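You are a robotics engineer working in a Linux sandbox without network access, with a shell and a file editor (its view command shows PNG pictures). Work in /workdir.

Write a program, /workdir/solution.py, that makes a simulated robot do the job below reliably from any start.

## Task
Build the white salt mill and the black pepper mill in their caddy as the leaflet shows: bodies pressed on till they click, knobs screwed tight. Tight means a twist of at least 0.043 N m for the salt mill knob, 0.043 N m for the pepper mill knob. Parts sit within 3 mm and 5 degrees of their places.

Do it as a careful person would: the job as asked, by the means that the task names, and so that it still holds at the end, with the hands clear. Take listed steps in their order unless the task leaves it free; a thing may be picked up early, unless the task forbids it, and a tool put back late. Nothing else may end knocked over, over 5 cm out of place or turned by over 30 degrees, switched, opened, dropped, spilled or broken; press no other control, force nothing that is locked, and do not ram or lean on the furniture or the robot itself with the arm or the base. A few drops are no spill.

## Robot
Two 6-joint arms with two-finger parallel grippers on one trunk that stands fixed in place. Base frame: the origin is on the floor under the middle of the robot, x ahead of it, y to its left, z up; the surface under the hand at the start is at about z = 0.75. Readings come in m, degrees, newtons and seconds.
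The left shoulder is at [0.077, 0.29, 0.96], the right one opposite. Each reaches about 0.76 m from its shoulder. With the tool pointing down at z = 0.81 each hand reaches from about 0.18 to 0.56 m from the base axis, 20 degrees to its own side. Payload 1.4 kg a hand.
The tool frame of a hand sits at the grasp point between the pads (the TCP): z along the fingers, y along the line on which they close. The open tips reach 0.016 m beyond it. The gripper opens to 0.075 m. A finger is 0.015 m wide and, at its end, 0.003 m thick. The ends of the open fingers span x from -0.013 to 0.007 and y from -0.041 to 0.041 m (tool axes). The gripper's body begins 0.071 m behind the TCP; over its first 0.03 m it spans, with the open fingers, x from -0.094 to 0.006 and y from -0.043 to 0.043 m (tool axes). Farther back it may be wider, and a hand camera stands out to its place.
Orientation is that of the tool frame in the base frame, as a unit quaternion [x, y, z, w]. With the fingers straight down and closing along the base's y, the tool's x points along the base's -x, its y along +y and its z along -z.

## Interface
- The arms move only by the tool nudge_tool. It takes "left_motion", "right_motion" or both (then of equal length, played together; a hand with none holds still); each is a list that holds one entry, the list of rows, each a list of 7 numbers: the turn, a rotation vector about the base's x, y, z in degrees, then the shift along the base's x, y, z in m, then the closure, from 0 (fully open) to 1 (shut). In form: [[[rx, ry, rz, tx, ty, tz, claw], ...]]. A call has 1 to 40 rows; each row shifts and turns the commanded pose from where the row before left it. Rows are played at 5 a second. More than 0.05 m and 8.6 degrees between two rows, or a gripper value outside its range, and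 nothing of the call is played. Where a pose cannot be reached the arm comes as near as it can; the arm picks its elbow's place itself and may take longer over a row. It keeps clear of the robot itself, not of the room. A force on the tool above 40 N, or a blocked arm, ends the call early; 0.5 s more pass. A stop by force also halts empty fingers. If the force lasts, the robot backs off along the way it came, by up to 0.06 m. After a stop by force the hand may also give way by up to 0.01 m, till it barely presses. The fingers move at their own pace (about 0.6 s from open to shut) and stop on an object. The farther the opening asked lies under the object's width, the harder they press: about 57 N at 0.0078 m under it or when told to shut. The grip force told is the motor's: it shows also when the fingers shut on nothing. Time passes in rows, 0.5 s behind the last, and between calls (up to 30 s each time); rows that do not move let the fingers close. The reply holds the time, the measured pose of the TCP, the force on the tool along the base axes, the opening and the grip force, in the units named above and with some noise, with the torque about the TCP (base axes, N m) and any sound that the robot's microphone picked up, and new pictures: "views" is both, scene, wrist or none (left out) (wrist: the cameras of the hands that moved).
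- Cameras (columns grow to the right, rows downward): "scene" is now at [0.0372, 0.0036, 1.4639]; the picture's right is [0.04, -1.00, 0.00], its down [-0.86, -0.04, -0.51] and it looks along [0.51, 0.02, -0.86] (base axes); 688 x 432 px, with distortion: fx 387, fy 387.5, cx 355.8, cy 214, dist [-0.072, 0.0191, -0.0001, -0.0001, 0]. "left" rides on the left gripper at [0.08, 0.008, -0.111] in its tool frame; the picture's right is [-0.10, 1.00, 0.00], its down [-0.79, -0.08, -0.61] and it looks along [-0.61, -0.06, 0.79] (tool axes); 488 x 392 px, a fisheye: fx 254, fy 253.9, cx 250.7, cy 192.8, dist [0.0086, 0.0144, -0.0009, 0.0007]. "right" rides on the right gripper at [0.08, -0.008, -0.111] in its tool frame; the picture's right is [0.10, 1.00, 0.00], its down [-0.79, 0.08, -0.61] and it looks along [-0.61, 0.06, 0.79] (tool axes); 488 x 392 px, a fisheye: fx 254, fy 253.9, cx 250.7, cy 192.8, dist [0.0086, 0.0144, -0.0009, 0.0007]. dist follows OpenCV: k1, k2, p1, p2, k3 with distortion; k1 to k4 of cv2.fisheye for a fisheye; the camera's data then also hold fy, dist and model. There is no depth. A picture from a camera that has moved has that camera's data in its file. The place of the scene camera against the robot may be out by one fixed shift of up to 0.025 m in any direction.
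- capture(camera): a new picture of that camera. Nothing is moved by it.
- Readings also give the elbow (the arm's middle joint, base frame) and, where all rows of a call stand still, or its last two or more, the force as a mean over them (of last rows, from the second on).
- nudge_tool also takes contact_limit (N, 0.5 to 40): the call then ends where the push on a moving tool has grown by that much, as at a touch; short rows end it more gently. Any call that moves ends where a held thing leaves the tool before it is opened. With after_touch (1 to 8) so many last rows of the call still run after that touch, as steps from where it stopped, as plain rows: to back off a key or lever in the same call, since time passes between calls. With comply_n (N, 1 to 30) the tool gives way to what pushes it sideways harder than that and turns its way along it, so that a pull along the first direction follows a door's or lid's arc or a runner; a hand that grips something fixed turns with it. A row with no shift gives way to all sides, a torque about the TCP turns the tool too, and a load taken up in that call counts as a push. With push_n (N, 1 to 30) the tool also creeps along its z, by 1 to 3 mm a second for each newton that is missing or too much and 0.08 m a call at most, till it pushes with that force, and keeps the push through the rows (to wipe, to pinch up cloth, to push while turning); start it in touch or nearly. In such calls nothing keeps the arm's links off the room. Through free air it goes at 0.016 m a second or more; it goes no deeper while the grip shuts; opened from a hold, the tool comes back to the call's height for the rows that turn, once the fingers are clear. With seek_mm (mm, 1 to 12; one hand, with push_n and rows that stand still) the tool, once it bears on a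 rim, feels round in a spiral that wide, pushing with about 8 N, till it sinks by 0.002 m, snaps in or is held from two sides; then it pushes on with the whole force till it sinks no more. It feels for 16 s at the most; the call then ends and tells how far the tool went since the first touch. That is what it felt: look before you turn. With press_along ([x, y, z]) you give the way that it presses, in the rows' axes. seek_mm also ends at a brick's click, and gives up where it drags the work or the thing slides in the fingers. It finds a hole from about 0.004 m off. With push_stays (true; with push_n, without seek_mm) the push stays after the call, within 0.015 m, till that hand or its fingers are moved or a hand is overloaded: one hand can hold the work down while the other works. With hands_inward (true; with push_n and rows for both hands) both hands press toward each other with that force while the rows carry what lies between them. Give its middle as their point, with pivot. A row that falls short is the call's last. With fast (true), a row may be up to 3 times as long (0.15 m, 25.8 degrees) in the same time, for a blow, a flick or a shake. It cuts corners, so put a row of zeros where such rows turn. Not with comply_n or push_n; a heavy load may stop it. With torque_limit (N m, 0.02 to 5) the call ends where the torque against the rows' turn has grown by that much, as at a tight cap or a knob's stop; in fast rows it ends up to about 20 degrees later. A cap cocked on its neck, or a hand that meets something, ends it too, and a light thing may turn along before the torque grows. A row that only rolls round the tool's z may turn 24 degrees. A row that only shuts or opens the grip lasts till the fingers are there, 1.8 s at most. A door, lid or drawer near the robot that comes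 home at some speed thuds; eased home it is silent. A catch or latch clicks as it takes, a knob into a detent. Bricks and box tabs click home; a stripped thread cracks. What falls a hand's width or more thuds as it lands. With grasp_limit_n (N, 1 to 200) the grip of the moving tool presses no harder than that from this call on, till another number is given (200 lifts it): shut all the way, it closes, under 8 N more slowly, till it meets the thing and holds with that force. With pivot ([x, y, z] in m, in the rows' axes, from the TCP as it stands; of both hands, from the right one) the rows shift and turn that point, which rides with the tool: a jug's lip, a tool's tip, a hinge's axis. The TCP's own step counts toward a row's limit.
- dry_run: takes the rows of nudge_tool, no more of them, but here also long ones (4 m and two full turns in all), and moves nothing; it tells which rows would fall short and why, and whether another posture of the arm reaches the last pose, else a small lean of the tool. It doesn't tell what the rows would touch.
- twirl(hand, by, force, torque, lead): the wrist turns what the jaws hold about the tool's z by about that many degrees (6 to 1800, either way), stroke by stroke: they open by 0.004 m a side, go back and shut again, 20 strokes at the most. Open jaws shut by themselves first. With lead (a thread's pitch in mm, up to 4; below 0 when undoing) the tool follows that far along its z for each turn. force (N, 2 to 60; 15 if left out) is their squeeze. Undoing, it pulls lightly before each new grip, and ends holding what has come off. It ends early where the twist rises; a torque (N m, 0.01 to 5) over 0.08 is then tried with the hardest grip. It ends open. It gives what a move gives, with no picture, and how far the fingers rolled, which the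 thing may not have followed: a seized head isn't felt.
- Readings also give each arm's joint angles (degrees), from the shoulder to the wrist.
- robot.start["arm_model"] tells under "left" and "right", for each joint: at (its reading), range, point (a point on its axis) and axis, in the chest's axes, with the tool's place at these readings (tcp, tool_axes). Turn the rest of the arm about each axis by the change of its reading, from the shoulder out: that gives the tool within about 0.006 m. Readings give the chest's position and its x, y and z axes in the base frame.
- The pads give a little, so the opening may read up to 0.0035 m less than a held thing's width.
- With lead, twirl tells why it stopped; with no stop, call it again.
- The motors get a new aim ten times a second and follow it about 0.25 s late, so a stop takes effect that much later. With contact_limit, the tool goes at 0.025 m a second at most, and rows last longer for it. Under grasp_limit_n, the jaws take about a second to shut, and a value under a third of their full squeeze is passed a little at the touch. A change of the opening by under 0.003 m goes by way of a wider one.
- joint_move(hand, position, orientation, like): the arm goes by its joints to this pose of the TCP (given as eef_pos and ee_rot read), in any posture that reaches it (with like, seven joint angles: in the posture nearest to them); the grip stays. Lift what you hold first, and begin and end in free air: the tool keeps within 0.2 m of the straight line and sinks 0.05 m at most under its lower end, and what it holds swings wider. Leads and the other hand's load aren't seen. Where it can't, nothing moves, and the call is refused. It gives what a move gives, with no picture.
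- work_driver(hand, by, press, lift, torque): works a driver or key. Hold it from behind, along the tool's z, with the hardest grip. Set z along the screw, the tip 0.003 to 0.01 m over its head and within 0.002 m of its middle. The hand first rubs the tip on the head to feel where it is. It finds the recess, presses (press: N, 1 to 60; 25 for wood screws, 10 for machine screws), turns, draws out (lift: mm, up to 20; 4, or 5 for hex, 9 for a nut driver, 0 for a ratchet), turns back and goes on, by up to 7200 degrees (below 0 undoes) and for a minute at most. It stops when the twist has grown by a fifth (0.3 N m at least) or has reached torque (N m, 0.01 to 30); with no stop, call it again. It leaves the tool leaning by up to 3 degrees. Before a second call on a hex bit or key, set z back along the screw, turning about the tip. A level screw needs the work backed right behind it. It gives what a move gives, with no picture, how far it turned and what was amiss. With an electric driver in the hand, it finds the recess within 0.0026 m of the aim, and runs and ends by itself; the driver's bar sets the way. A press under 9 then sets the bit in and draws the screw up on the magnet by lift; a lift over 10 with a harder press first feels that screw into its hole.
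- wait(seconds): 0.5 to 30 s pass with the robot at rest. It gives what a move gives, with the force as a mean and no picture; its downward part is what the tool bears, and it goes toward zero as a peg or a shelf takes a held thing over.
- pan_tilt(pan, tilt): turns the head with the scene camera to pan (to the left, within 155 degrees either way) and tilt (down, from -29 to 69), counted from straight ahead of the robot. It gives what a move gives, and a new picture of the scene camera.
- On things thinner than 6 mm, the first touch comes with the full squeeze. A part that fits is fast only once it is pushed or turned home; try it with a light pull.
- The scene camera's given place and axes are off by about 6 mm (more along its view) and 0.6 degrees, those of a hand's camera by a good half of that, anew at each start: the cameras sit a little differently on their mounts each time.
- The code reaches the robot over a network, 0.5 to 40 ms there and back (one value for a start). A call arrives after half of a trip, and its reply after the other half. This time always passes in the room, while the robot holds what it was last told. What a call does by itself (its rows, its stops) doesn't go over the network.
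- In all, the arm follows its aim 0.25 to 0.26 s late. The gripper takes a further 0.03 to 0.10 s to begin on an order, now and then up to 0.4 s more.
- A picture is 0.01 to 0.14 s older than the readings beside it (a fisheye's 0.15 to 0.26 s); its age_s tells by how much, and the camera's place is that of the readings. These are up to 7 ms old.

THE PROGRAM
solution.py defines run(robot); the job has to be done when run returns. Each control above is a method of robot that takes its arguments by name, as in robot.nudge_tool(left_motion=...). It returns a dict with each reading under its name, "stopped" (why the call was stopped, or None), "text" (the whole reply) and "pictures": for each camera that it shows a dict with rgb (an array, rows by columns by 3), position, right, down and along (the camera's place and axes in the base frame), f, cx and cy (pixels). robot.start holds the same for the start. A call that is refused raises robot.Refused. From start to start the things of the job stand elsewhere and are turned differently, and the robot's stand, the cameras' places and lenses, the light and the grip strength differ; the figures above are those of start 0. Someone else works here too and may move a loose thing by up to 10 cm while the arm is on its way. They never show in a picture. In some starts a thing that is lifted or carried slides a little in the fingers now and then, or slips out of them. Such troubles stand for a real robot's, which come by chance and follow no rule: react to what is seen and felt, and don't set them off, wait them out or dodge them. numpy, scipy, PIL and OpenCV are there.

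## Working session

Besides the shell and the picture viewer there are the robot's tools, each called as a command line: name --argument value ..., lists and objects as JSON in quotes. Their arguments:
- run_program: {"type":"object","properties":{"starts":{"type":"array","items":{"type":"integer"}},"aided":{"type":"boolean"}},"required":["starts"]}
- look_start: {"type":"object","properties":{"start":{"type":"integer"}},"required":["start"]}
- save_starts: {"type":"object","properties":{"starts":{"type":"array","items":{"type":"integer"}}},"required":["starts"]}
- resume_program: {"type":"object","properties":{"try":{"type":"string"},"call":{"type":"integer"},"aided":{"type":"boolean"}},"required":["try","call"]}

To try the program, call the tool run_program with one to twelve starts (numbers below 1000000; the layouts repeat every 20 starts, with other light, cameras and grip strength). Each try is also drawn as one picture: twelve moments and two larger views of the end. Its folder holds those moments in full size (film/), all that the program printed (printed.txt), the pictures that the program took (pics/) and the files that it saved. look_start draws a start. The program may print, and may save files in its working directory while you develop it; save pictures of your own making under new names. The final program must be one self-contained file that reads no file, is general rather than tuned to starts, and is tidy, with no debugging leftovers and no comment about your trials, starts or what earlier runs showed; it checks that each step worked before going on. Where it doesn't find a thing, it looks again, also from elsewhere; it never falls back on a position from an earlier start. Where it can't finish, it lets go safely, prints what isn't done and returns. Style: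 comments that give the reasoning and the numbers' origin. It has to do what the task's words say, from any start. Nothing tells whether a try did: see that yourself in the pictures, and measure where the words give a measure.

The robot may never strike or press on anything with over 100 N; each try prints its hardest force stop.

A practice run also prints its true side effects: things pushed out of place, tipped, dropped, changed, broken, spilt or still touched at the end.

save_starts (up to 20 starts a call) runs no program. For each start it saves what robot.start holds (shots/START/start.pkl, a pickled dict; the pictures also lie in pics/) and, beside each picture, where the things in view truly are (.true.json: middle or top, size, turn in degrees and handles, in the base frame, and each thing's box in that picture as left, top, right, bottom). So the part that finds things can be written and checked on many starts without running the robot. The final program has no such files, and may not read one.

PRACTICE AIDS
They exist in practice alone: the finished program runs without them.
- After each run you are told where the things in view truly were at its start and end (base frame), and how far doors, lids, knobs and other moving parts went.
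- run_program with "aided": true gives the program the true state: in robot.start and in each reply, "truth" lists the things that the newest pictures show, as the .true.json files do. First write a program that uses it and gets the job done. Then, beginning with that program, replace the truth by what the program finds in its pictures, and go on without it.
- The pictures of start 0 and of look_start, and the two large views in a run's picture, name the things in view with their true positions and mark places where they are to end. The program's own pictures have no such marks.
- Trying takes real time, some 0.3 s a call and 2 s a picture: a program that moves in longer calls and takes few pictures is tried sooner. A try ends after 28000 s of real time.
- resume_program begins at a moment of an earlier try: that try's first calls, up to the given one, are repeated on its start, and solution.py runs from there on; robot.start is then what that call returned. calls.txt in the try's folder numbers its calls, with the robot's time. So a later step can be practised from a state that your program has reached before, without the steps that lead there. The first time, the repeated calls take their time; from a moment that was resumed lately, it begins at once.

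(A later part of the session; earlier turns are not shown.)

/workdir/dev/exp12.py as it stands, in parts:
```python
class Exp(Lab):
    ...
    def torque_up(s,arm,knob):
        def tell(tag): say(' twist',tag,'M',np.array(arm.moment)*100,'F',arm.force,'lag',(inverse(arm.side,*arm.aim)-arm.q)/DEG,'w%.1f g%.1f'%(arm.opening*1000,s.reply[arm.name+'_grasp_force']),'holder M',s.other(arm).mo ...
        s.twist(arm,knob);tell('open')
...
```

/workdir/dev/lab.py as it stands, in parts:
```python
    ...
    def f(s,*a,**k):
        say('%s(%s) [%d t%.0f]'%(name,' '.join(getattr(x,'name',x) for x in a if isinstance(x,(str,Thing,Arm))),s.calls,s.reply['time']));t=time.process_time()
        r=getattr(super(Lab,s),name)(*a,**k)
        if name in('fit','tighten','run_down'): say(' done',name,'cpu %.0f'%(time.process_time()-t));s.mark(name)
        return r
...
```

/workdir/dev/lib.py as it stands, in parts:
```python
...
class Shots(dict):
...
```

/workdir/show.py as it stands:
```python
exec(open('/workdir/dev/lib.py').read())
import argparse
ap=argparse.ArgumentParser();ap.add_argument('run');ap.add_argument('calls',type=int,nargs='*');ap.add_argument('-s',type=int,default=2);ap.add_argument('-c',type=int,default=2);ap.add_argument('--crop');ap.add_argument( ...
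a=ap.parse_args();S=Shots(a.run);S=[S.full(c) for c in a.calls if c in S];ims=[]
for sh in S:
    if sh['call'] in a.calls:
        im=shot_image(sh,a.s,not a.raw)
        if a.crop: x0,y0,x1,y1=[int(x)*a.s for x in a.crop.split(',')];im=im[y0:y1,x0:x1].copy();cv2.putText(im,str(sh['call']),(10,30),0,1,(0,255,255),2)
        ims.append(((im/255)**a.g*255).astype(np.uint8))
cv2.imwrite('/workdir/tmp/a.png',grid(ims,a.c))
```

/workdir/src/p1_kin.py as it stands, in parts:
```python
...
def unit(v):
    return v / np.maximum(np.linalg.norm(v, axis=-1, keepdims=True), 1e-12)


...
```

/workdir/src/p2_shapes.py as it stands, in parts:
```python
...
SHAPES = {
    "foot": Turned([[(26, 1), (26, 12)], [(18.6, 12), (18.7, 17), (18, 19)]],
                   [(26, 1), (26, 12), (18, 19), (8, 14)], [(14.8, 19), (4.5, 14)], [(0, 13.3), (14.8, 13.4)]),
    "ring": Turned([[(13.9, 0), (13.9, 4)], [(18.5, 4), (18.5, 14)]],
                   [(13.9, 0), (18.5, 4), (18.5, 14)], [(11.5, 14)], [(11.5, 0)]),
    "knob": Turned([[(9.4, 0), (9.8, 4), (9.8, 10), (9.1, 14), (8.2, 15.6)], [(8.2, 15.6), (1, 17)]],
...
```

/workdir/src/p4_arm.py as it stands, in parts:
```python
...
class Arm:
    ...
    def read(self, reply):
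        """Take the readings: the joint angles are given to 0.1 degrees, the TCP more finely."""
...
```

```bash
cd /workdir; for s in 1 5 8; do echo == $s; awk '/^tighten/{p=1} p' runs/020_start$s/log.txt | grep "twist\|yaws\|>>\|strokes\|tighten\|surround" | cut -c1-175 | sed 's/ body.*//; s/holder M//; s/  */ /g' ; done | head -120
```

```text
== 1
tighten(salt) [467 t1221]
surround left salt head lean 90 yaw -105 [467]
strokes right lean 25 first 15 sweep 52
surround right salt knob lean 25 yaw 15 [474]
 twist open M [0. 0. 4.] F [-1.5 -1.7 -0.6] lag [ 0.3 0.6 -0.4 0.3 -0.4 -0.4] w29.4 g0.1 [-1. -3. -1.]
 yaws knob -157 z898 t0 shaft -19? z832 t0 head 147 z872 t0
 twist 4 M [ 4. -4. 6.] F [-2.1 -2.4 -0.2] lag [ 0.1 0.8 -0.7 1.3 -0.7 -0.7] w19.3 g3.7 [3. 1. 0.]
 yaws knob -173 z898 t0 shaft -19? z832 t0 head 147 z872 t0
 twist 4 M [ 3. -2. 10.] F [-1.6 -1.7 -0.1] lag [-0. 0.9 -0.8 1.3 -0.7 -0.6] w19.4 g3.3 [-3. -2. 0.]
 yaws knob -177 z898 t0 shaft -19? z832 t0 head 147 z872 t0
 twist 4 M [12. -4. 5.] F [-2.4 -2.7 -0.2] lag [ 0.2 0.5 -0.4 0.9 -1.1 -0.6] w18.9 g3.1 [2. 1. 2.]
 yaws knob -179 z898 t0 shaft -19? z832 t0 head 147 z872 t0
 twist 6 M [ 7. -2. 8.] F [-2.3 -2.1 -0.5] lag [ 0. 0.7 -0.6 1. -1. -0.8] w19.2 g4.7 [ 1. -2. -3.]
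 yaws knob -179 z898 t0 shaft -19? z832 t0 head 147 z872 t0
 twist 8 M [ 9. -3. 7.] F [-2.4 -2.4 -0.1] lag [ 0.1 0.6 -0.4 0.8 -1.1 -0.4] w18.9 g5.2 [ 2. 0. -2.]
 yaws knob -179 z898 t0 shaft -19? z832 t0 head 147 z872 t0
 twist 8 M [ 9. -4. 9.] F [-2.3 -2.6 -0.2] lag [ 0. 0.6 -0.4 0.8 -0.8 -0.4] w19.2 g4.7 [ 3. -2. -1.]
 yaws knob -179 z898 t0 shaft -19? z832 t0 head 147 z872 t0
 twist open M [ 7. -3. 3.] F [-1.9 -2.3 -1.1] lag [ 0.1 0.3 -0.2 0.4 -0.4 -0.2] w29.1 g0.1 [-1. -4. 4.]
 done tighten cpu 16
MARK tighten 510 1334.1
tighten(pepper) [510 t1334]
surround left pepper head lean 80 yaw -98 [510]
strokes right lean 20 first 38 sweep 45
surround right pepper knob lean 20 yaw 38 [516]
 twist open M [4. 6. 5.] F [-0.9 -0.5 -0.7] lag [-0.1 0.5 -0.6 0.6 -0.8 -0.8] w29.5 g0.0 [1. 3. 1.]
 yaws knob 84 z898 t0 shaft -44 z832 t0 head -135 z872 t0
 twist 4 M [ 8. -5. 4.] F [-0.6 -2.2 0. ] lag [ 0. 0.4 -0.3 0.4 -0.5 -0.6] w19.4 g3.9 [-6. -2. 0.]
 yaws knob 65 z898 t1 shaft -49 z832 t1 head -134 z873 t1
 twist 4 M [ 6. -1. 7.] F [-0.7 -2.4 -0. ] lag [ 0.3 0.7 -0.3 0.7 -0.2 -0.8] w19.8 g5.7 [-5. -8. -1.]
 yaws knob 63 z898 t1 shaft -46 z832 t1 head -134 z873 t1
 twist 6 M [6. 3. 8.] F [-0.7 -2.6 0.1] lag [ 0.3 0.6 -0.4 0.7 -0.4 -0.7] w19.6 g6.1 [-5. -6. -5.]
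 yaws knob 60 z898 t1 shaft -44 z832 t1 head -134 z872 t1
 twist 8 M [ 5. -4. 13.] F [-1.4 -3.3 -0.1] lag [ 0.3 0.7 -0.3 0.6 -0.3 -0.8] w19.5 g9.8 [-4. -6. -5.]
 yaws knob 60 z898 t1 shaft -44 z832 t1 head -134 z873 t1
 twist 12 M [11. -5. 10.] F [-0.8 -2.3 0.1] lag [ 0.4 0.7 -0.6 0.8 -0.9 -1.5] w19.5 g11.7 [-3. -7. -6.]
 yaws knob 60 z898 t1 shaft -44 z832 t1 head -134 z872 t1
 twist 20 M [ 5. -1. 18.] F [-1.1 -3.1 0.2] lag [ 0.3 0.8 -0.5 0.9 -0.4 -1.2] w19.0 g17.5 [ -6. -9. -11.]
 yaws knob 61 z898 t1 shaft -43 z832 t1 head -134 z873 t1
 twist 30 M [ 6. 1. 22.] F [-1.8 -2.8 0. ] lag [ 0. 0.8 -0.9 0.8 -1.1 -1.6] w18.6 g25.7 [ -1. 2. -15.]
 yaws knob 61 z899 t1 shaft -43 z833 t1 head -132 z873 t1
 twist 45 M [ 3. -1. 31.] F [-1.6 -2.5 -0. ] lag [ 0.1 0.7 -0.7 0.6 -1.2 -2.3] w18.5 g37.8 [ 4. 3. -17.]
 yaws knob 61 z900 t1 shaft -43 z834 t1 head -133 z874 t2
 twist 60 M [ 9. 2. 29.] F [-0.9 -2.5 -0.1] lag [-0. 0.7 -0.5 0.4 -0.9 -2.2] w18.3 g58.4 [ -4. -1. -24.]
 yaws knob 61 z901 t2 shaft -43 z835 t2 head -133 z875 t5
 twist open M [6. 1. 2.] F [-0.9 -1.5 -0.4] lag [ 0.1 0.3 -0.5 0.4 -0.4 -0.2] w28.2 g0.1 [-3. 0. 2.]
 done tighten cpu 17
MARK tighten 584 1466.2
== 5
tighten(salt) [540 t1529]
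surround left salt head lean 90 yaw -90 [540]
strokes right lean 20 first 38 sweep 60
surround right salt knob lean 20 yaw 38 [545]
 twist open M [ 2. -1. 1.] F [-3.5 -2.7 -1.3] lag [ 0.2 0.6 -0.2 0.1 -0.4 -0.2] w29.9 g0.1 [ 3. -6. 0.]
 yaws knob 47 z898 t0 shaft -66? z832 t0 head 37 z872 t0
 twist 4 M [ 5. -2. 5.] F [-3. -2.5 0.3] lag [ 0.3 0.9 -0.7 0.7 -0.6 -0.8] w19.7 g3.8 [-2. -2. -5.]
 yaws knob 26 z898 t0 shaft -66? z832 t0 head 37 z872 t0
 twist 4 M [ 5. -3. 14.] F [-3.4 -3.1 0.1] lag [ 0.2 1.1 -1. 1. -0.5 -0.9] w19.3 g5.4 [-4. -3. -5.]
 yaws knob 26 z898 t0 shaft -66? z832 t0 head 37 z872 t0
 twist 4 M [ 6. -5. 8.] F [-3.1 -2.5 0.1] lag [ 0.3 0.9 -0.6 0.7 -0.4 -0.9] w19.5 g3.3 [-2. -1. -3.]
 yaws knob 26 z898 t0 shaft -66? z832 t0 head 37 z872 t0
 twist 6 M [ 8. -6. 9.] F [-4.1 -3.8 0.1] lag [ 0.2 0.9 -0.6 0.7 -0.4 -1.1] w19.1 g5.6 [-2. -2. -6.]
 yaws knob 25 z898 t0 shaft -66? z832 t0 head 37 z872 t0
 twist 8 M [10. -1. 15.] F [-3.4 -3. 0.1] lag [ 0.3 0.8 -0.4 0.6 -0.4 -1. ] w19.1 g7.5 [-1. -3. -7.]
 yaws knob 25 z898 t0 shaft -66? z832 t0 head 37 z872 t0
 twist 8 M [ 7. -5. 14.] F [-3.7 -3.4 -0.1] lag [ 0.2 0.9 -0.7 0.7 -0.5 -1. ] w18.9 g7.2 [-3. 0. -5.]
 yaws knob 26 z898 t0 shaft -66? z832 t0 head 37 z872 t0
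 twist open M [3. 2. 4.] F [-3.7 -2.9 -0.9] lag [ 0.2 0.9 -0.8 0.4 -0.5 -0.3] w29.2 g0.0 [-4. 0. -3.]
 done tighten cpu 16
MARK tighten 592 1644.8
tighten(pepper) [592 t1645]
surround left pepper head lean 90 yaw -98 [592]
strokes right lean 30 first 38 sweep 60
surround right pepper knob lean 30 yaw 38 [596]
 twist open M [-1. 0. 5.] F [-5. -3.7 -1.4] lag [ 0.3 1.2 -1.1 0.7 -0.7 -0.5] w29.2 g0.1 [ 1. -3. 0.]
 yaws knob 143 z898 t0 shaft 148 z832 t0 head 70 z872 t0
 twist 4 M [ 2. -3. 10.] F [-3.9 -3.4 0.1] lag [ 0.4 0.9 -0.6 1.1 -0.2 -0.6] w19.3 g3.4 [ 3. -1. 0.]
 yaws knob 120 z898 t0 shaft 147 z832 t0 head 70 z872 t0
 twist 4 M [ 4. -2. 9.] F [-5.2 -4.3 -0.5] lag [ 0.4 1. -0.6 1. -0.1 -0.6] w19.0 g3.0 [-1. -3. 1.]
 yaws knob 120 z898 t0 shaft 147 z832 t0 head 70 z872 t0
 twist 6 M [ 5. -6. 8.] F [-4. -3.7 0.1] lag [ 0.4 1. -1.1 1.4 -0.2 -0.8] w19.2 g4.2 [ 1. -2. -3.]
 yaws knob 120 z898 t0 shaft 147 z832 t0 head 69 z872 t0
 twist 8 M [5. 0. 8.] F [-5.2 -4.2 0.1] lag [ 0.3 1.6 -1.7 1.6 -0. -0.6] w19.2 g7.5 [ 1. -3. 1.]
 yaws knob 120 z898 t0 shaft 147 z832 t0 head 69 z872 t0
 twist 12 M [2. 1. 8.] F [-4.4 -3.6 -0. ] lag [ 0.4 1. -0.8 1.1 -0.1 -0.8] w19.2 g9.0 [ 0. -4. 2.]
 yaws knob 120 z898 t0 shaft 147 z832 t0 head 69 z872 t0
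 twist 20 M [ 1. 4. 14.] F [-4.3 -3.5 0.3] lag [ 0.2 1.2 -0.9 0.6 -0.2 -1.1] w18.8 g18.3 [-9. -5. -8.]
 yaws knob 120 z898 t0 shaft 147 z832 t0 head 69 z872 t0
 twist 30 M [13. 2. 24.] F [-3.5 -4.1 0.1] lag [ 0.5 0.8 -0.6 1.4 0.1 -1.4] w18.4 g30.3 [ -5. -7. -15.]
 yaws knob 121 z898 t1 shaft 148 z832 t1 head 69 z872 t0
 twist 45 M [ 7. -6. 29.] F [-4.5 -4.7 0.1] lag [ 0.4 0.8 -0.5 1.3 -0. -2. ] w18.1 g39.0 [ -8. -8. -22.]
 yaws knob 119 z898 t1 shaft 146 z832 t1 head 69 z873 t1
 twist 60 M [-3. 1. -6.] F [-3.6 -2.6 -0.1] lag [ 0.1 1.1 -0.5 0.4 -0.2 -0.5] w19.1 g50.8 [ 7. -6. 3.]
 yaws knob 60 z898 t1 shaft 81 z832 t1 head 69 z872 t1
 twist open M [ 0. -1. 5.] F [-4.4 -2.7 -1.1] lag [ 0.3 1.1 -1.1 0.8 -0.5 -0.4] w28.9 g0.1 [ 2. 0. -4.]
 done tighten cpu 18
MARK tighten 655 1779.8
== 8
tighten(salt) [600 t1542]
surround left salt head lean 90 yaw -90 [600]
strokes right lean 25 first 30 sweep 60
surround right salt knob lean 25 yaw 30 [607]
 twist open M [3. 2. 2.] F [-4.4 -2.3 -1.1] lag [ 0.2 0.8 -0.8 0.8 -0.4 -0.5] w29.3 g0.0 [-2. 2. -4.]
 yaws knob 175 z898 t0 shaft -72 z832 t0 head 121 z872 t0
 twist 4 M [5. 2. 8.] F [-2.2 -2. 0.1] lag [ 0.3 1.1 -0.9 1.1 -0.4 -0.9] w19.2 g3.5 [-2. -2. 0.]
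 yaws knob 154 z898 t0 shaft -72 z832 t0 head 121 z872 t0
 twist 4 M [ 0. -5. 6.] F [-2.5 -2.1 0.5] lag [ 0.3 0.8 -0.4 0.7 -0.7 -0.9] w19.3 g3.5 [-2. -2. -3.]
 yaws knob 154 z898 t0 shaft -72 z832 t0 head 121 z872 t0
 twist 4 M [ 3. -1. 5.] F [-0.9 -1. 0.3] lag [ 0.3 1. -0.9 1. -0.7 -0.9] w19.3 g3.4 [-2. -5. -2.]
 yaws knob 153 z898 t0 shaft -72 z832 t0 head 121 z872 t0
 twist 6 M [ 3. -3. 11.] F [-3.8 -2.3 -0. ] lag [ 0.2 1.1 -1. 1.1 -0.3 -0.9] w19.1 g4.3 [-4. -1. -2.]
 yaws knob 153 z898 t0 shaft -72 z832 t0 head 121 z872 t0
 twist 8 M [ 3. -1. 10.] F [-4.7 -2.7 -0.2] lag [ 0.2 1. -0.6 0.6 -0.4 -0.6] w19.3 g7.7 [-2. -2. -8.]
 yaws knob 150 z898 t0 shaft -72 z832 t0 head 121 z872 t0
 twist 8 M [ 1. -2. 6.] F [-4. -2.3 -0.3] lag [ 0.3 0.6 -0.1 0.3 -0.2 -0.4] w18.9 g7.6 [ 0. 0. -4.]
 yaws knob 150 z898 t0 shaft -72 z832 t0 head 121 z872 t0
 twist open M [4. 4. 3.] F [-1.4 -1.4 -0.3] lag [ 0.3 0.7 -0.4 0.4 -0.5 -0.4] w29.1 g0.0 [ 1. -2. -2.]
 done tighten cpu 16
MARK tighten 652 1655.6
```

```bash
cd /workdir; ls -l --time-style=full-iso runs/020_start*/log.txt | awk '{print $7,$9}' | tr '\n' ' '; echo; sed -n '/^fit(salt foot/,/SETBACK/p' runs/020_start10/log.txt | cut -c1-170 | sed 's/  */ /g' | head -40
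```

```text
01:00:21.702513344 runs/020_start0/log.txt 01:29:09.248238857 runs/020_start1/log.txt 00:30:06.102450770 runs/020_start10/log.txt 01:17:41.118549166 runs/020_start2/log.txt 01:13:01.426539527 runs/020_start3/log.txt 01:44:01.203836668 runs/020_start5/log.txt 00:46:19.018484301 runs/020_start6/log.txt 00:38:43.354468597 runs/020_start7/log.txt 01:43:23.171017685 runs/020_start8/log.txt 01:25:40.034565672 runs/020_start9/log.txt 
fit(salt foot) [10 t33]
take(left salt foot) [10 t33]
surround left salt foot lean 45 yaw -30 [10]
rest(right) [10 t33]
 look 13 l [ 2.6 0.7 -0.4] [ 0.2 -0.3 -0.1] lag1.8 w75.0 cpu0.8 sfo:84 | salt foot err [-0.8 0.1 0.5] tilt 0/0.0
 look 14 l [0. 0. 0.3] [ 0.1 -0.1 0.1] lag0.3 w75.0 cpu0.5 sfo:76 | salt foot err [-0.8 0.1 0.5] tilt 0/0.0
 steer 2 [-1. 0.6 0.7] [ 0.3 -0.4 -0.1]
 look 18 l [-1.4 -0. -1.8] [ 0.1 0.3 -0. ] lag0.4 w50.7 cpu0.5 sfo:67 | salt foot err [-1.7 2.1 -0.1] tilt 1/1.4 inhand [-1.4 -0.8 12.2]
carry(left) [18 t52]
 look 19 l [ 0.6 -1.6 -0.8] [-0. -0.1 -0.1] lag0.2 w50.7 cpu0.6 sfo:73 | salt foot err [-1.7 1.9 -0. ] tilt 1/0.7 inhand [-1.2 0.4 12. ]
enter(left) [19 t57]
 look 20 l [-1. -0.3 -0.8] [ 0. 0.1 -0. ] lag0.5 w50.7 cpu0.4 sfo:70 | salt foot err [-2.1 1.9 0. ] tilt 0/0.6 inhand [-1.2 0.6 12.1]
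 steer 4 [-0.9 1.4 -1.8] [-0. 0.2 0.3]
nod(left) [24 t64]
 look 25 l [-0.5 -0.7 0.5] [-0. -0.1 -0.1] lag0.4 w50.7 cpu0.4 sfo:79 | salt foot err [-2.4 2.2 -0. ] tilt 0/0.6 inhand [-1.7 0.7 12.5]
nod(left) [25 t66]
 look 26 l [-0.1 0.5 -0.7] [0.1 0. 0.1] lag0.4 w50.7 cpu0.4 sfo:76 | salt foot err [-2.5 2.3 -0.6] tilt 1/0.1 inhand [-2.1 0.7 12.2]
 steer 3 [ 0. 0.2 -0.7] [-0.1 -0.3 -0. ]
nod(left) [29 t71]
 look 30 l [ 0. -0.2 0.2] [-0. -0.1 -0.1] lag0.5 w50.7 cpu0.4 sfo:74 | salt foot err [-1.8 2.2 0.1] tilt 1/0.2 inhand [-1.3 0.3 12.4]
nod(left) [30 t73]
 look 31 l [-0.6 0.1 -0.7] [ 0.1 0.1 -0.1] lag0.2 w50.7 cpu0.4 sfo:74 | salt foot err [-2.6 1.7 -0. ] tilt 1/0.3 inhand [-1.5 1.2 12.4]
 steer 3 [-0.1 0.1 -0.1] [ 0.3 -0.5 -0.5]
nod(left) [34 t78]
 look 35 l [ 0.1 -0.2 0.2] [-0. -0. -0.] lag0.5 w50.7 cpu0.4 sfo:78 | salt foot err [-1.7 1.8 0.3] tilt 0/0.8 inhand [-1. 0.5 12.3]
nod(left) [35 t80]
 look 36 l [-0.1 0.2 -0.3] [0. 0. 0.] lag-0.0 w50.7 cpu0.5 sfo:74 | salt foot err [-2. 1.8 -0.1] tilt 1/0.6 inhand [-1.3 0.7 12.1]
 steer 2 [0.6 0. 0.7] [-0.6 -0.3 0.2]
nod(left) [38 t84]
 look 39 l [-0.3 -0.5 0.3] [-0.1 0. -0. ] lag0.6 w50.7 cpu0.4 sfo:76 | salt foot err [-2.1 1.4 0. ] tilt 1/0.2 inhand [-1.1 0.9 12.1]
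nod(left) [39 t86]
 look 40 l [ 0. 0.4 -0.5] [0. 0. 0.] lag0.1 w50.7 cpu0.5 sfo:74 | salt foot err [-2.2 1.9 0.2] tilt 1/0.5 inhand [-1.3 0.8 12.5]
 steer 3 [-0. -0.3 1.4] [-0.6 -0.1 0.2]
nod(left) [43 t91]
 look 44 l [ 0.1 -0.1 0.1] [-0. -0. 0.1] lag0.4 w50.7 cpu0.5 sfo:79 | salt foot err [-2.2 1.3 -0.1] tilt 1/0.4 inhand [-1.2 1.1 11.9]
nod(left) [44 t93]
 look 45 l [0.2 0.1 0.1] [-0. -0. 0.1] lag0.1 w50.7 cpu0.5 sfo:74 | salt foot err [-2.5 1.4 0.2] tilt 1/0.5 inhand [-1.1 1.3 12.4]
 steer 4 [0.1 0.6 0.5] [-0.4 -0.4 0.2]
nod(left) [49 t100]
 look 50 l [-0.8 -0.6 -0.2] [-0. 0. -0.1] lag0.5 w50.7 cpu0.5 sfo:79 | salt foot err [-2.3 1.3 0.1] tilt 1/0.1 inhand [-1.2 1.2 12.1]
```

```bash
cd /workdir; python3 show.py 020_start10 14 18 26 30 -s 2 -c 2 --crop 100,40,420,340; cat > tmp/q.py <<'E'
exec(open('/workdir/dev/lib.py').read())
S=Shots('020_start10')
for k in (4,10,13,14,18,19,20,26,30,50):
    sh=S[k];p,R=sh['tool'];c,Q=sh['cam'];print(k,'cam',(c-p)@R*1000,'caddy',sh['things']['caddy'][0]*1000,sh['truth']['caddy']['centre'],'foot',(sh['things']['salt foot'][0]-p)@R*1000,sh['sup'].get('caddy'))
E
python3 tmp/q.py
```

```text
4 cam [  82.46    9.07 -111.9 ] caddy [ 370.76 -117.51  750.  ] [0.371, -0.117, 0.759] foot [-252.87  -27.69  274.64] 0.9389856434688671
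10 cam [  82.13   -5.82 -110.8 ] caddy [ 370.3  -116.99  750.  ] [0.371, -0.117, 0.759] foot [-139.81   36.23  284.43] 0.8890422297324496
13 cam [  82.64    9.03 -111.92] caddy [ 370.33 -116.97  750.  ] [0.371, -0.117, 0.759] foot [43.23 -1.53 49.26] None
14 cam [  82.65    8.98 -111.93] caddy [ 370.32 -116.97  750.  ] [0.371, -0.117, 0.759] foot [11.33  0.56 22.6 ] None
18 cam [  82.63    8.99 -111.87] caddy [ 370.33 -116.95  750.  ] [0.371, -0.117, 0.759] foot [ 7.26  0.18 17.08] None
19 cam [  82.63    8.98 -111.86] caddy [ 370.3  -116.92  750.  ] [0.371, -0.117, 0.759] foot [ 7.44  0.17 16.86] 0.9005472926281913
20 cam [  82.64    8.97 -111.87] caddy [ 370.29 -116.9   750.  ] [0.371, -0.117, 0.759] foot [ 7.5   0.17 16.76] 0.840427193676727
26 cam [  82.64    8.97 -111.87] caddy [ 370.22 -116.8   750.  ] [0.371, -0.117, 0.759] foot [ 7.4   0.16 16.89] 0.8356845063536615
30 cam [  82.64    8.97 -111.87] caddy [ 370.2  -116.84  750.  ] [0.371, -0.117, 0.759] foot [ 7.36  0.16 16.95] 0.8152046630280364
50 cam [  82.64    8.97 -111.88] caddy [ 370.01 -116.88  750.  ] [0.371, -0.117, 0.759] foot [ 7.32  0.14 16.98] 0.8545619944548881
```

View /workdir/tmp/a.png

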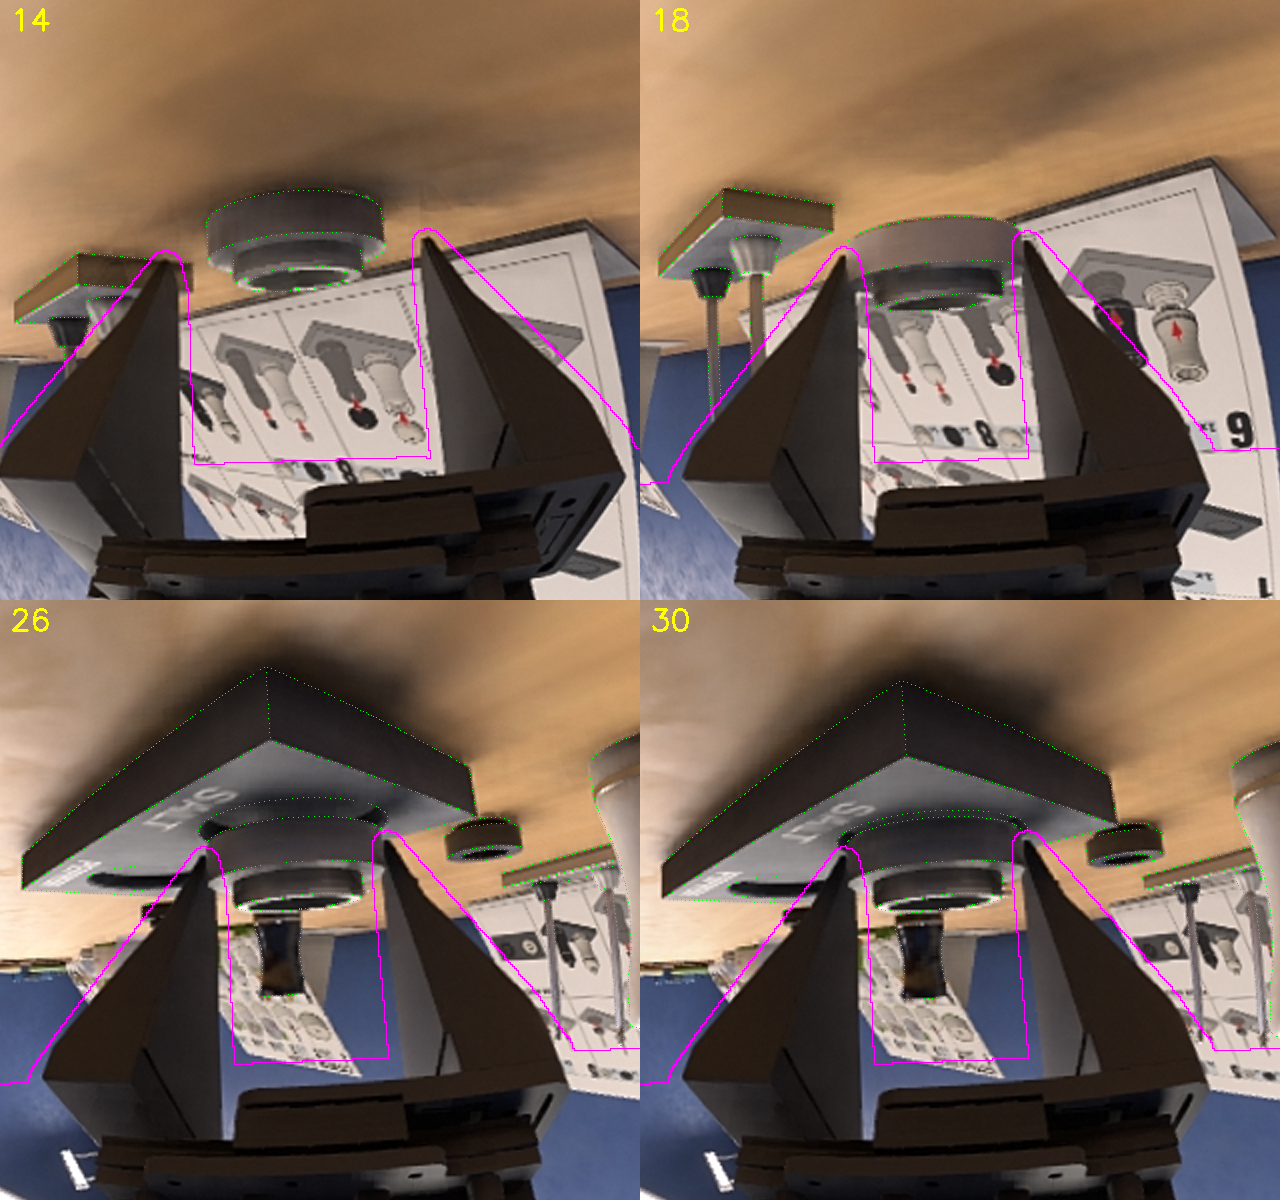

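```bash
cd /workdir; f(){ sed -n "/^fit($2/,/SETBACK\|MARK/p" runs/020_start$1/log.txt | sed 's/  */ /g; s/\] \[[^]]*\] lag/] lag/; s/ cpu[0-9.]*//; s/| [a-z]* [a-z]* err/err/' | grep -v "^nod\|^rest\|^take" | cut -c1-150 | head -$3; }; f 3 "salt head" 32; f 9 "pepper head" 28
```

```text
fit(salt head) [238 t583]
surround right salt head lean 30 yaw 45 [238]
 look 239 r [-0.4 0. 0.1] lag0.1 w69.9 she:65 err [-0. -0.4 0. ] tilt 0/0.0
 look 240 r [-0.3 -1.2 -1.3] lag-0.0 w69.9 she:54 err [ 0. -0.4 0. ] tilt 0/0.0
 steer 2 [ 0.9 -0. 0.1] [ 0.3 0.1 -0.3]
 look 244 r [-0.6 0.7 0.4] lag0.4 w46.5 she:66 err [1.5 1.6 0.6] tilt 1/1.2 inhand [1.6 0.2 8.2]
carry(right) [244 t597]
 look 245 r [ 0.2 -0.3 -1.2] lag0.3 w46.5 she:53 err [ 1.6 1.6 -0.3] tilt 0/0.6 inhand [ 1. -0. 7.6] rel [ -2. -2. 156.5]
enter(right) [245 t602]
 look 246 r [0.4 0.1 0. ] lag0.8 w46.5 she:56 err [ 2.7 2. -0.9] tilt 0/0.6 inhand [1.6 0.3 6.7] rel [ -3. -2. 147.5]
 steer 4 [-0.3 -0.2 -0.5] [-0.5 0.8 -1.5]
 look 251 r [ 0.2 -0.5 -0.3] lag0.6 w46.5 she:60 err [ 1.9 2.1 -0.9] tilt 0/1.1 inhand [ 1.2 -0.3 7. ] rel [ -1. -3. 138.5]
 look 252 r [-0.2 -0.2 -0.8] lag0.8 w46.5 she:62 err [ 2.5 1.8 -0.4] tilt 0/1.1 inhand [1.7 0.3 7.3] rel [ -2. -3. 138.5]
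 steer 2 [-0. -0. 0.9] [-0.5 -0. -0.2]
 look 255 r [ 0.2 -0. 0.1] lag-0.2 w46.5 ssh:30 she:58 err [ 1.9 1.9 -0.6] tilt 1/1.6 inhand [ 1.3 -0.1 7.3] rel [ -3. -2. 131.5]
 look 256 r [0.4 0.3 0.3] lag0.3 w46.5 she:60 err [ 1.9 1.6 -0.7] tilt 2/1.3 inhand [1.1 0.2 7.2] rel [ 1. 0. 120.5]
 steer 0 [-0.8 -0.2 -0.7] [-0.1 0.1 -0.1]
 look 258 r [ 0.5 0.6 -0.5] lag-0.1 w46.5 she:50 err [ 3.2 1.2 -0.8] tilt 1/0.3 inhand [1.8 0. 6.7] rel [ -4. 0. 111.5]
enter(right) [258 t624]
 look 259 r [ 0. 0.2 -0.1] lag0.0 w46.5 psh:39 she:53 err [ 3.3 1.1 -0.5] tilt 1/0.2 inhand [2.1 0.1 6.8] rel [ -5. -1. 106.5]
 steer 2 [-0.6 -0.2 1. ] [-0.1 -0.1 0.2]
 look 262 r [ 0. 0.8 -0.2] lag0.4 w46.5 ssh:15 she:54 err [ 3.2 1.1 -0.5] tilt 0/0.5 inhand [2. 0.1 6.9] rel [ -5. -1. 100.5]
 look 263 r [-0.3 -0.2 -0.8] lag0.5 w46.5 ssh:34 she:56 err [ 3. 1.2 -0.8] tilt 0/0.4 inhand [ 1.8 -0. 6.7] rel [ -5. -1. 102.5]
 steer 3 [ 0.2 -0.4 -0.9] [ 0. -0.1 -0.1]
 look 267 r [0.2 0.8 0.2] lag0.4 w46.5 ssh:32 she:56 err [ 2.4 0.3 -0.5] tilt 0/0.3 inhand [1.2 0.6 7.3] rel [ -3. 0. 100.5]
 look 268 r [-0.5 0.1 -1. ] lag0.5 w46.5 ssh:23 she:56 err [ 2. 1.1 -1.1] tilt 1/0.2 inhand [ 0.8 -0.2 6.9] rel [ -3. -1. 102.5]
 steer 4 [-1.5 -0.1 -0.9] [-0.5 -0.1 1.7]
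 look 273 r [0.7 0.1 0.5] lag0.5 w46.5 ssh:24 she:56 err [ 2.3 1.4 -0.5] tilt 1/0.5 inhand [ 1.4 -0.4 7.3] rel [ -4. -1. 100.5]
 look 274 r [-0.2 -0.2 -0.5] lag0.4 w46.5 ssh:33 she:54 err [ 2.5 1.5 -0.9] tilt 1/0.5 inhand [ 1.4 -0.5 6.7] rel [ -4. -1. 103.5]
 steer 4 [-0.4 -0.3 -1.4] [-0. -0.2 -0.9]
 look 279 r [0.1 1.1 0.1] lag0.4 w46.5 ssh:28 she:55 err [ 2.4 0.6 -0.5] tilt 0/0.3 inhand [1.4 0.3 7.3] rel [ -3. -1. 100.5]
 look 280 r [-0.1 -0.5 -0.5] lag0.5 w46.5 ssh:28 she:53 err [ 2.6 0.7 -0.1] tilt 0/0.3 inhand [1.7 0.2 7.5] rel [ -4. -1. 100.5]
fit(pepper head) [352 t777]
surround right pepper head lean 10 yaw -15 [352]
 look 354 r [-1.3 -1.6 -0.6] lag0.3 w70.2 phe:86 err [ 0.2 -1.4 0. ] tilt 0/0.0
 look 355 r [-0.6 -1.2 -0.1] lag0.5 w70.2 phe:81 err [ 0.2 -1.3 0. ] tilt 0/0.0
 steer 1 [-0.2 -0.3 -0.3] [ 0.1 0.2 -0.3]
 look 358 r [ 0. 0. -0.] lag0.3 w46.2 phe:90 err [ 1.3 -0.6 -0.8] tilt 0/0.4 inhand [0.4 0.6 6. ]
carry(right) [358 t794]
 look 359 r [-0.2 -0.7 -1. ] lag0.3 w46.2 phe:80 err [-0.6 1.7 -0.4] tilt 1/0.3 inhand [ 0.5 -0.9 6.5] rel [ -1. -2. 157.5]
enter(right) [359 t798]
 look 360 r [-0.1 1.1 1.1] lag0.4 w46.2 phe:82 err [-0.1 1.7 -0.2] tilt 1/0.3 inhand [ 0.7 -0.4 6.7] rel [ -2. -2. 148.5]
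 steer 2 [-0.1 -0.3 0.7] [-0.6 -0.2 -0.1]
 look 363 r [-0.3 -0.1 -0.6] lag-0.1 w46.2 phe:81 err [-0.4 2. -0.6] tilt 1/1.7 inhand [ 0.9 -0.9 6.3] rel [ -2. -4. 133.5]
 look 364 r [0. 0.4 0.7] lag0.8 w46.2 phe:81 err [-0.6 2.1 -0.7] tilt 1/0.4 inhand [ 0.8 -1.1 6.1] rel [ -1. -3. 117.5]
enter(right) [364 t808]
 look 365 r [ 0.1 -0.5 -0.3] lag0.1 w46.2 phe:80 err [-0.5 1.5 -0.7] tilt 1/0.0 inhand [ 0.3 -0.7 6.2] rel [ -2. -3. 108.5]
 steer 4 [0.4 0.1 0.6] [-0.6 -0.6 -3.5]
 look 370 r [ 0.4 -0.9 0. ] lag0.3 w46.2 phe:81 err [-0.6 2.5 -0.5] tilt 0/1.0 inhand [ 1.2 -1.4 6.2] rel [ 0. -4. 100.5]
 look 371 r [ 0.2 -0.1 0.2] lag0.3 w46.2 phe:81 err [-0.1 1.6 -0.7] tilt 1/0.8 inhand [ 0.5 -0.5 6.1] rel [ 1. -2. 106.5]
 steer 1 [0.6 0.3 0.5] [-0.3 -0.1 -0.4]
 look 373 r [ 0.1 -0.2 0. ] lag0.3 w46.2 phe:80 err [-0.4 1.9 -0.4] tilt 1/1.0 inhand [ 0.8 -0.8 6.4] rel [ 0. -3. 100.5]
 look 374 r [0.1 0. 0.2] lag0.5 w46.2 phe:81 err [-0.6 2.3 -0.4] tilt 0/0.6 inhand [ 1.1 -1.1 6.3] rel [ 1. -3. 104.5]
 steer 2 [ 0.2 -0.2 -0.2] [-0.4 0.2 0.1]
 look 377 r [-0.4 -0.2 -0.1] lag0.5 w46.2 phe:82 err [-0.5 1.2 -0.4] tilt 1/1.4 inhand [ 0.2 -0.6 6.4] rel [ 0. -2. 100.5]
 look 378 r [ 0.2 -0. -0.1] lag0.7 w46.2 pbo:39 phe:82 err [-0.8 1.9 0.2] tilt 1/1.1 inhand [ 0.8 -1.1 7. ] rel [ 1. -2. 103.5]
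 steer 4 [0.2 0.6 1.6] [-1.6 0.2 -3.5]
 look 383 r [ 0.2 -0.2 0.2] lag0.3 w46.2 phe:82 err [-0.7 2. -0.2] tilt 2/2.1 inhand [ 0.8 -1.2 6.5] rel [ 2. -3. 100.5]
 look 384 r [ 0.1 -0.2 0.1] lag0.6 w46.2 psh:39 phe:83 err [-0.2 1.6 -0.3] tilt 1/1.8 inhand [ 0.6 -0.6 6.6] rel [ 2. -2. 103.5]
 steer 3 [0.6 0.7 1.4] [-1.5 0.9 -0.9]
```

```bash
cd /workdir; cat > tmp/q.py <<'E'
exec(open('/workdir/dev/lib.py').read())
from collections import defaultdict
D=defaultdict(list)
for st in (0,1,2,3,5,6,7,8,9,10):
    S=Shots(f'020_start{st}');cur=defaultdict(list);n=0;last=None
    for k,sh in S.items():
        h=sh['held']
        if h!=last: n+=1;last=h
        if not h or sh['truth'][h]['call']!=k or sh['truth'][h]['tilt']>5: continue
        p,R=sh['things'][h];c=p+R[:,2]*SHAPES[h.split()[-1]].height/2;e=(c-sh['truth'][h]['centre'])*1000
        ray=unit(c-sh['cam'][0]);side=sh['tool'][1][:,1];up=np.cross(ray,side)
        cur[n,h].append([e@ray,e@side,e@up,np.degrees(np.arcsin(-ray[2])),sh['sup'].get(h,0)*100])
    for (n,h),v in cur.items():
        if len(v)>=3: D[h].append([st,*np.mean(v,0),v[0][0]])
for h in sorted(D,key=lambda h:h.split()[::-1]):
    v=np.array(D[h]);print('%-14s'%h,'mean',v[:,1:4].mean(0).round(1),'sd',v[:,1:4].std(0).round(1),' '.join('%d:%.1f(e%.0f)'%(r[0],r[1],r[4]) for r in v))
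E
python3 tmp/q.py
```

```text
pepper body    mean [-2.   0.3  0.9] sd [4.2 0.6 4. ] 0:-0.4(e42) 2:-0.5(e47) 3:0.1(e44) 5:-0.4(e15) 6:-0.8(e32) 6:-1.0(e45) 8:-0.4(e14) 8:-0.6(e33) 9:-14.5(e47) 9:-0.9(e51)
salt body      mean [-0.8 -0.1 -0.4] sd [0.4 0.3 0.2] 0:-1.0(e42) 2:-0.8(e38) 3:-0.4(e32) 5:-1.7(e46) 6:-0.7(e36) 8:-0.8(e36) 9:-0.4(e50)
pepper foot    mean [-0.2  0.3 -0.4] sd [0.3 0.4 0.3] 0:-0.1(e49) 2:-0.6(e59) 3:0.1(e42) 5:0.2(e43) 6:-0.0(e32) 7:-0.7(e33) 8:-0.3(e36) 9:-0.2(e59)
salt foot      mean [-1.1 -0.2 -0.4] sd [0.9 0.4 0.6] 0:-0.2(e48) 1:-2.7(e10) 2:-0.3(e44) 3:-0.7(e46) 3:-2.1(e37) 5:-0.4(e37) 6:-1.0(e19) 7:-1.0(e46) 8:-0.8(e17) 9:-0.6(e57) 10:-2.7(e10)
pepper head    mean [1.6 0.8 1.1] sd [0.5 0.4 0.2] 0:2.3(e36) 2:2.4(e23) 2:1.5(e42) 2:1.8(e27) 2:2.0(e43) 2:2.1(e42) 5:1.6(e25) 8:1.7(e24) 9:1.3(e47) 9:1.1(e47) 9:0.9(e47) 9:0.9(e45) 9:1.0(e46)
salt head      mean [1.4 0.1 0.8] sd [1.3 0.5 0.5] 0:1.4(e34) 0:0.5(e37) 2:1.0(e31) 3:2.7(e24) 3:-2.2(e25) 3:2.2(e27) 3:2.3(e24) 3:3.5(e25) 5:2.1(e26) 5:1.7(e42) 8:0.8(e15) 8:0.6(e39) 9:1.2(e46)
pepper knob    mean [ 1.6  0.2 -0.4] sd [0.9 0.5 0.1] 0:2.7(e39) 0:2.1(e38) 5:0.9(e34) 8:0.5(e17)
salt knob      mean [ 0.2  0.3 -0.6] sd [0.8 0.1 0.4] 0:-0.4(e38) 5:1.4(e38) 8:-0.5(e22)
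pepper ring    mean [0.1 0.1 0.2] sd [0.7 0.5 0.4] 0:0.6(e87) 2:0.5(e82) 3:-1.5(e77) 5:-0.4(e84) 6:0.6(e10) 7:0.1(e80) 8:-0.4(e84) 9:1.0(e10)
salt ring      mean [-0.1 -0.2  0.1] sd [0.6 0.8 0.3] 0:0.0(e81) 2:-0.0(e84) 3:-0.3(e34) 3:-1.1(e88) 5:-0.9(e84) 6:0.5(e81) 7:-0.4(e79) 8:1.2(e9) 9:-0.0(e75)
pepper shaft   mean [ 0.5  0.1 -0.4] sd [1.1 0.7 0.2] 0:1.0(e22) 2:1.3(e17) 3:0.8(e45) 5:1.1(e6) 6:0.8(e7) 7:-1.1(e22) 8:-1.6(e21) 9:1.7(e22)
salt shaft     mean [-0.1 -0.4 -0.1] sd [1.2 0.4 0.6] 0:-0.8(e26) 2:-0.3(e27) 3:-1.6(e12) 5:1.7(e16) 6:0.5(e11) 7:0.7(e15) 8:0.8(e16) 9:-2.1(e12)
pepper spring  mean [ 0.2  0.3 -0.2] sd [0.9 0.6 0.8] 0:0.8(e79) 2:0.8(e87) 3:-0.3(e81) 5:0.5(e14) 6:0.0(e78) 7:0.2(e81) 8:-1.6(e17) 9:1.6(e81)
salt spring    mean [-17.5  -0.2 -17. ] sd [46.5  1.3 44.8] 0:-0.7(e81) 2:0.5(e80) 3:-0.2(e9) 5:0.7(e84) 6:0.0(e79) 7:-140.4(e77) 8:0.9(e80) 9:-0.5(e84)
```

```bash
cd /workdir; python3 zoom.py 020_start3:240,245,246,262:salt_head 020_start9:355,359,365,373:pepper_head 020_start8:300,301,305,306:salt_head -o -c 4 -n 380 -g 0.7 2>&1 | tail -1; grep -n "^fit(.*head\|^fit(salt knob" runs/020_start8/log.txt; cat dev/ba.py | head -80
```

```text
KeyError: 306
342:fit(salt head) [292 t610]
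387:fit(pepper head) [335 t711]
428:fit(salt knob) [377 t784]
exec(open('/workdir/dev/lib.py').read())
M={
'foot':(dict(R=(26,0),zc=(1,.5),zs=(12,1),rc=(18.3,1),zb=(16,1),rb=(18.9,1),rt=(17.5,1),H=(19,0),ri=(15.2,1),ro=(7.3,1),zB=(14,2),rh=(4.4,1)),
  lambda p:Turned([[(p.R,p.zc),(p.R,p.zs)],[(p.rc,p.zs),(p.rc,p.zb-.5)],[(p.rb,p.zb),(p.rt,p.H)]],[(p.R,p.zc),(p.R,p.zs),(p.rb,p.zb),(p.rt,p.H),(p.ro,p.zB)],[(p.ri,p.H),(p.rh,p.zB)],[(0,p.zB-.7),(15,p.zB-.6)])),
'ring':(dict(rs=(14.3,1),zs=(4,1),R=(18.5,.3),H=(14,0),ri=(11.6,1)),
  lambda p:Turned([[(p.rs,0),(p.rs,p.zs)],[(p.R,p.zs),(p.R,p.H)]],[(p.rs,0),(p.R,p.zs),(p.R,p.H)],[(p.ri,p.H)],[(11,0)])),
'knob':(dict(r0=(9.5,.5),r1=(9.8,.3),r2=(9.5,.5),r3=(8,1),H=(17,.3)),
  lambda p:Turned([[(p.r0,0),(p.r1,4),(p.r1,10),(p.r2,14),(p.r3,p.H)]],[(p.r0,0),(p.r3,p.H)])),
'spring':(dict(R=(6.5,.5),z0=(0,1),H=(16,1)),lambda p:Turned([[(p.R,p.z0),(p.R,p.H)]],[(p.R,p.z0),(p.R,p.H)])),
'head':(dict(rs=(13.6,1),zs=(6,1),r0=(23.2,1),r1=(23.8,.2),r2=(24,.1),r3=(22.8,1),z4=(28,2),r4=(20,1),r5=(15,1),r6=(8,.5)),
  lambda p:Turned([[(p.rs,0),(p.rs,p.zs)],[(p.r0,p.zs),(p.r1,9),(p.r2,15),(p.r3,22),(p.r4,p.z4)],[(p.r4,p.z4),(p.r5,31.5),(p.r6,34)]],[(p.rs,0),(p.r0,p.zs),(p.r4,p.z4)])),
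'body':(dict(r0=(26,0),r1=(26,.3),r2=(25,1),r3=(22.5,1),r4=(20.7,1),r5=(20,1),r6=(20.9,1),r7=(22.4,1),r8=(23,1),ri=(14.5,1)),
  lambda p:Turned([[(p.r0,0),(p.r1,10),(p.r2,18),(p.r3,27),(p.r4,36),(p.r5,50),(p.r6,63),(p.r7,76),(p.r8,88)]],[(p.r0,0),(p.r8,88)],[(p.ri,88)],[(14,0)])),
'shaft':(dict(rp=(3.4,1),z0=(10,1),R=(11,.2),z1=(24,2),r1=(7,1),rr=(3,1),z2=(122,2),rt=(2.5,.5)),
  lambda p:Turned([[(p.rp,0),(p.rp,p.z0)],[(p.R,p.z0),(p.r1,p.z1)],[(p.rr,p.z1),(p.rr,p.z2)],[(p.rt,p.z2),(p.rt,134)]],[(p.R,p.z0),(p.r1,p.z1),(p.rt,134)])),
'caddy':(dict(a=(168.3,.3),b=(84.3,.3),h=(16.3,1),wx=(42,1),wy=(4,1),r=(27,1)),lambda p:Slab((p.a,p.b,p.h),[(-p.wx,p.wy),(p.wx,p.wy)],p.r,7.5)),
'holder':(dict(a=(110.3,.3),b=(48.3,.3),h=(12.1,.3)),lambda p:Slab((p.a,p.b,p.h))),
}
from types import SimpleNamespace as NS
kind=sys.argv[1];spec,make=M[kind];names=[k for k,v in spec.items() if v[1]>0];P={k:v[0] for k,v in spec.items()}
BAD={'007':lambda c,n:c>10 and not(c in(12,13,18,19,34,35,40,41) and n.endswith('foot') or c in(56,57,62,63,64,81,82,87,88,89) and n.endswith('shaft'))}
S=[]
for f in sorted(glob.glob('runs/*/shots.pkl')):
    run=f.split('/')[1][:3]
    if run in('004','005','006'): continue
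    for sh in pickle.load(open(f,'rb')):
        v=None
        for n,pose in sh['things'].items():
            if n.split()[-1]!=kind or BAD.get(run,lambda c,n:0)(sh['call'],n): continue
            if v is None: v=shot_view(sh)
            if 'other' in sh:
                v.free=np.pad(np.ones((v.height-8,v.width-8),np.uint8),4);y,x=np.ogrid[:v.height,:v.width];v.free[np.hypot(x-v.K[0,2],y-v.K[1,2])>1.06*v.K[0,0]]=0
            b=Belief();t=Thing(b,kind);loose='other' in sh;t.attach(None,*pose,spread(4 if loose else 1,2 if loose else .4));v.camera.twists=lambda:np.zeros((6,6))
            d=np.linalg.norm(pose[0]-v.p)
            if d>.42 or not v.at(v.free,v.project(pose[0]+pose[1][:,2]*.008))[0]: continue
            S.append(NS(v=v,t=t,b=b,P0=b.P.copy(),others=[(SHAPES[m.split()[-1]],*q) for m,q in sh['things'].items() if m!=n],tag=f'{run}:{sh["call"]}',white=n.startswith('salt'),d=d))
def shift(shape,new,X):
    if isinstance(shape,Slab):
        i=np.array([np.argmin(np.linalg.norm(shape.rows[:,:3]-x,axis=1)) for x in X]);return new.rows[i,:3]-X
    r=np.hypot(X[:,0],X[:,1]);rz_=np.c_[r,X[:,2]];D=np.zeros((len(X),2))
    w=np.vstack(shape.walls);i=np.linalg.norm(rz_[:,None]-w[:,:2],axis=2).argmin(1)
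    w2=np.vstack([np.array([np.interp(np.linspace(0,1,len(a)),np.linspace(0,1,len(b)),b[:,k]) for k in range(4)]).T if len(a)!=len(b) else b for a,b in zip(shape.walls,new.walls)])
    D=((w2[i,:2]-w[i,:2])*w[i,2:]).sum(1)[:,None]*w[i,2:]
    for a,b in zip(shape.rims,new.rims):
        k=np.linalg.norm(rz_-a[0,[0,2]],axis=1)<1e-7;D[k]=b[0,[0,2]]-a[0,[0,2]]
    return np.c_[X[:,:2]/r[:,None]*D[:,:1],D[:,1]]
rng=np.random.default_rng(0)
for it in range(5):
    shape=make(NS(**P));alts=[make(NS(**{**P,k:P[k]+.01})) for k in names];n=len(names)
    H=np.diag([1/spec[k][1]**2 for k in names]+[1/.3**2]*2);g=np.r_[[(spec[k][0]-P[k])/spec[k][1]**2 for k in names],0,0];sup=[];used=0
    for s in S:
        s.t.shape=shape;tr=lambda:Trace(s.v,s.t,s.others+[(shape,*s.t.pose())]);t=tr()
        if len(t.points)<20: s.sup=0;continue
        t.linearise()
        if it==0 and t.doubt()>2: search(s.b,s.v,[t],rng);t=tr()
        if len(t.points)<20: s.sup=0;continue
        settle(s.b,s.v,[t],np.zeros(6),(3,2,1.5) if it==0 else(1.5,));t.linearise();t.measure(2 if it<2 else 1.5);t.equations(np.zeros(6));t.equations(np.zeros(6));s.sup=t.support;sup.append(t.support)
        if t.support<.4: continue
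        R=s.t.pose()[1];miss=t.offsets-t.swell;w=np.sqrt(t.clear/(1+(miss/.6)**2)**1.5)/.6
        Js=np.stack([np.einsum('nj,nj->n',t.J[:,:3],shift(shape,a,t.points)@R.T)/.01 for a in alts],1)
        one=np.ones(len(w));Js=np.c_[Js,one*s.white,one*(not s.white)];Jn=np.c_[t.J@t.G,one]
        A=np.c_[Js,Jn]*w[:,None];N=A.T@A;y=A.T@(t.offsets*w);m=n+2
        pr=np.diag(np.r_[1/np.diag(s.P0),1/.15**2]);N[m:,m:]+=pr;y[m:]-=pr@np.r_[s.b.x,0]
        K=N[:m,m:]@np.linalg.inv(N[m:,m:]);k=.3 if s.d>.22 else 1;H+=k*(N[:m,:m]-K@N[m:,:m]);g+=k*(y[:m]-K@y[m:]);used+=1
    d=np.linalg.solve(H,g);sd=np.sqrt(np.diag(np.linalg.inv(H)))
    for k,x in zip(names,d): P[k]+=x*1.3
    if it in(0,4): print(kind,used,len(S),'sup %.2f'%np.median(sup),' '.join('%s=%.2f(%.2f)'%(k,P[k],e) for k,e in zip(names,sd)),'swell',d[-2:])
S.sort(key=lambda s:s.d);print([(s.tag,round(s.sup,2)) for s in S[:12]])
ims=[]
for s in S[:12]:
    im=draw(s.v,[s.t],s.others+[(shape,*s.t.pose())],4,False);p,R=s.t.pose();c=(s.v.project(p+R[:,2]*shape.height/2)[0]*4).astype(int);h=int(1.3*max(shape.radius,shape.height/2)/s.d*254*4)
    im=cv2.getRectSubPix(im,(2*h,2*h),(float(c[0]),float(c[1])));im=cv2.resize(im,(340,340),interpolation=cv2.INTER_AREA);cv2.putText(im,s.tag,(5,18),0,.55,(0,255,255),1);ims.append(im)
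cv2.imwrite(f'tmp/ba_{kind}.png',grid(ims,4))

print('dz',np.median([s.b.x[:3]*1000 for s in S if s.sup>.5],axis=0))
```

```bash
cd /workdir; python3 zoom.py 020_start3:240,245,246,262:salt_head 020_start9:355,359,365,373:pepper_head -o -c 4 -n 400 -g 0.7 2>&1 | tail -1
```

```text
(no output)
```

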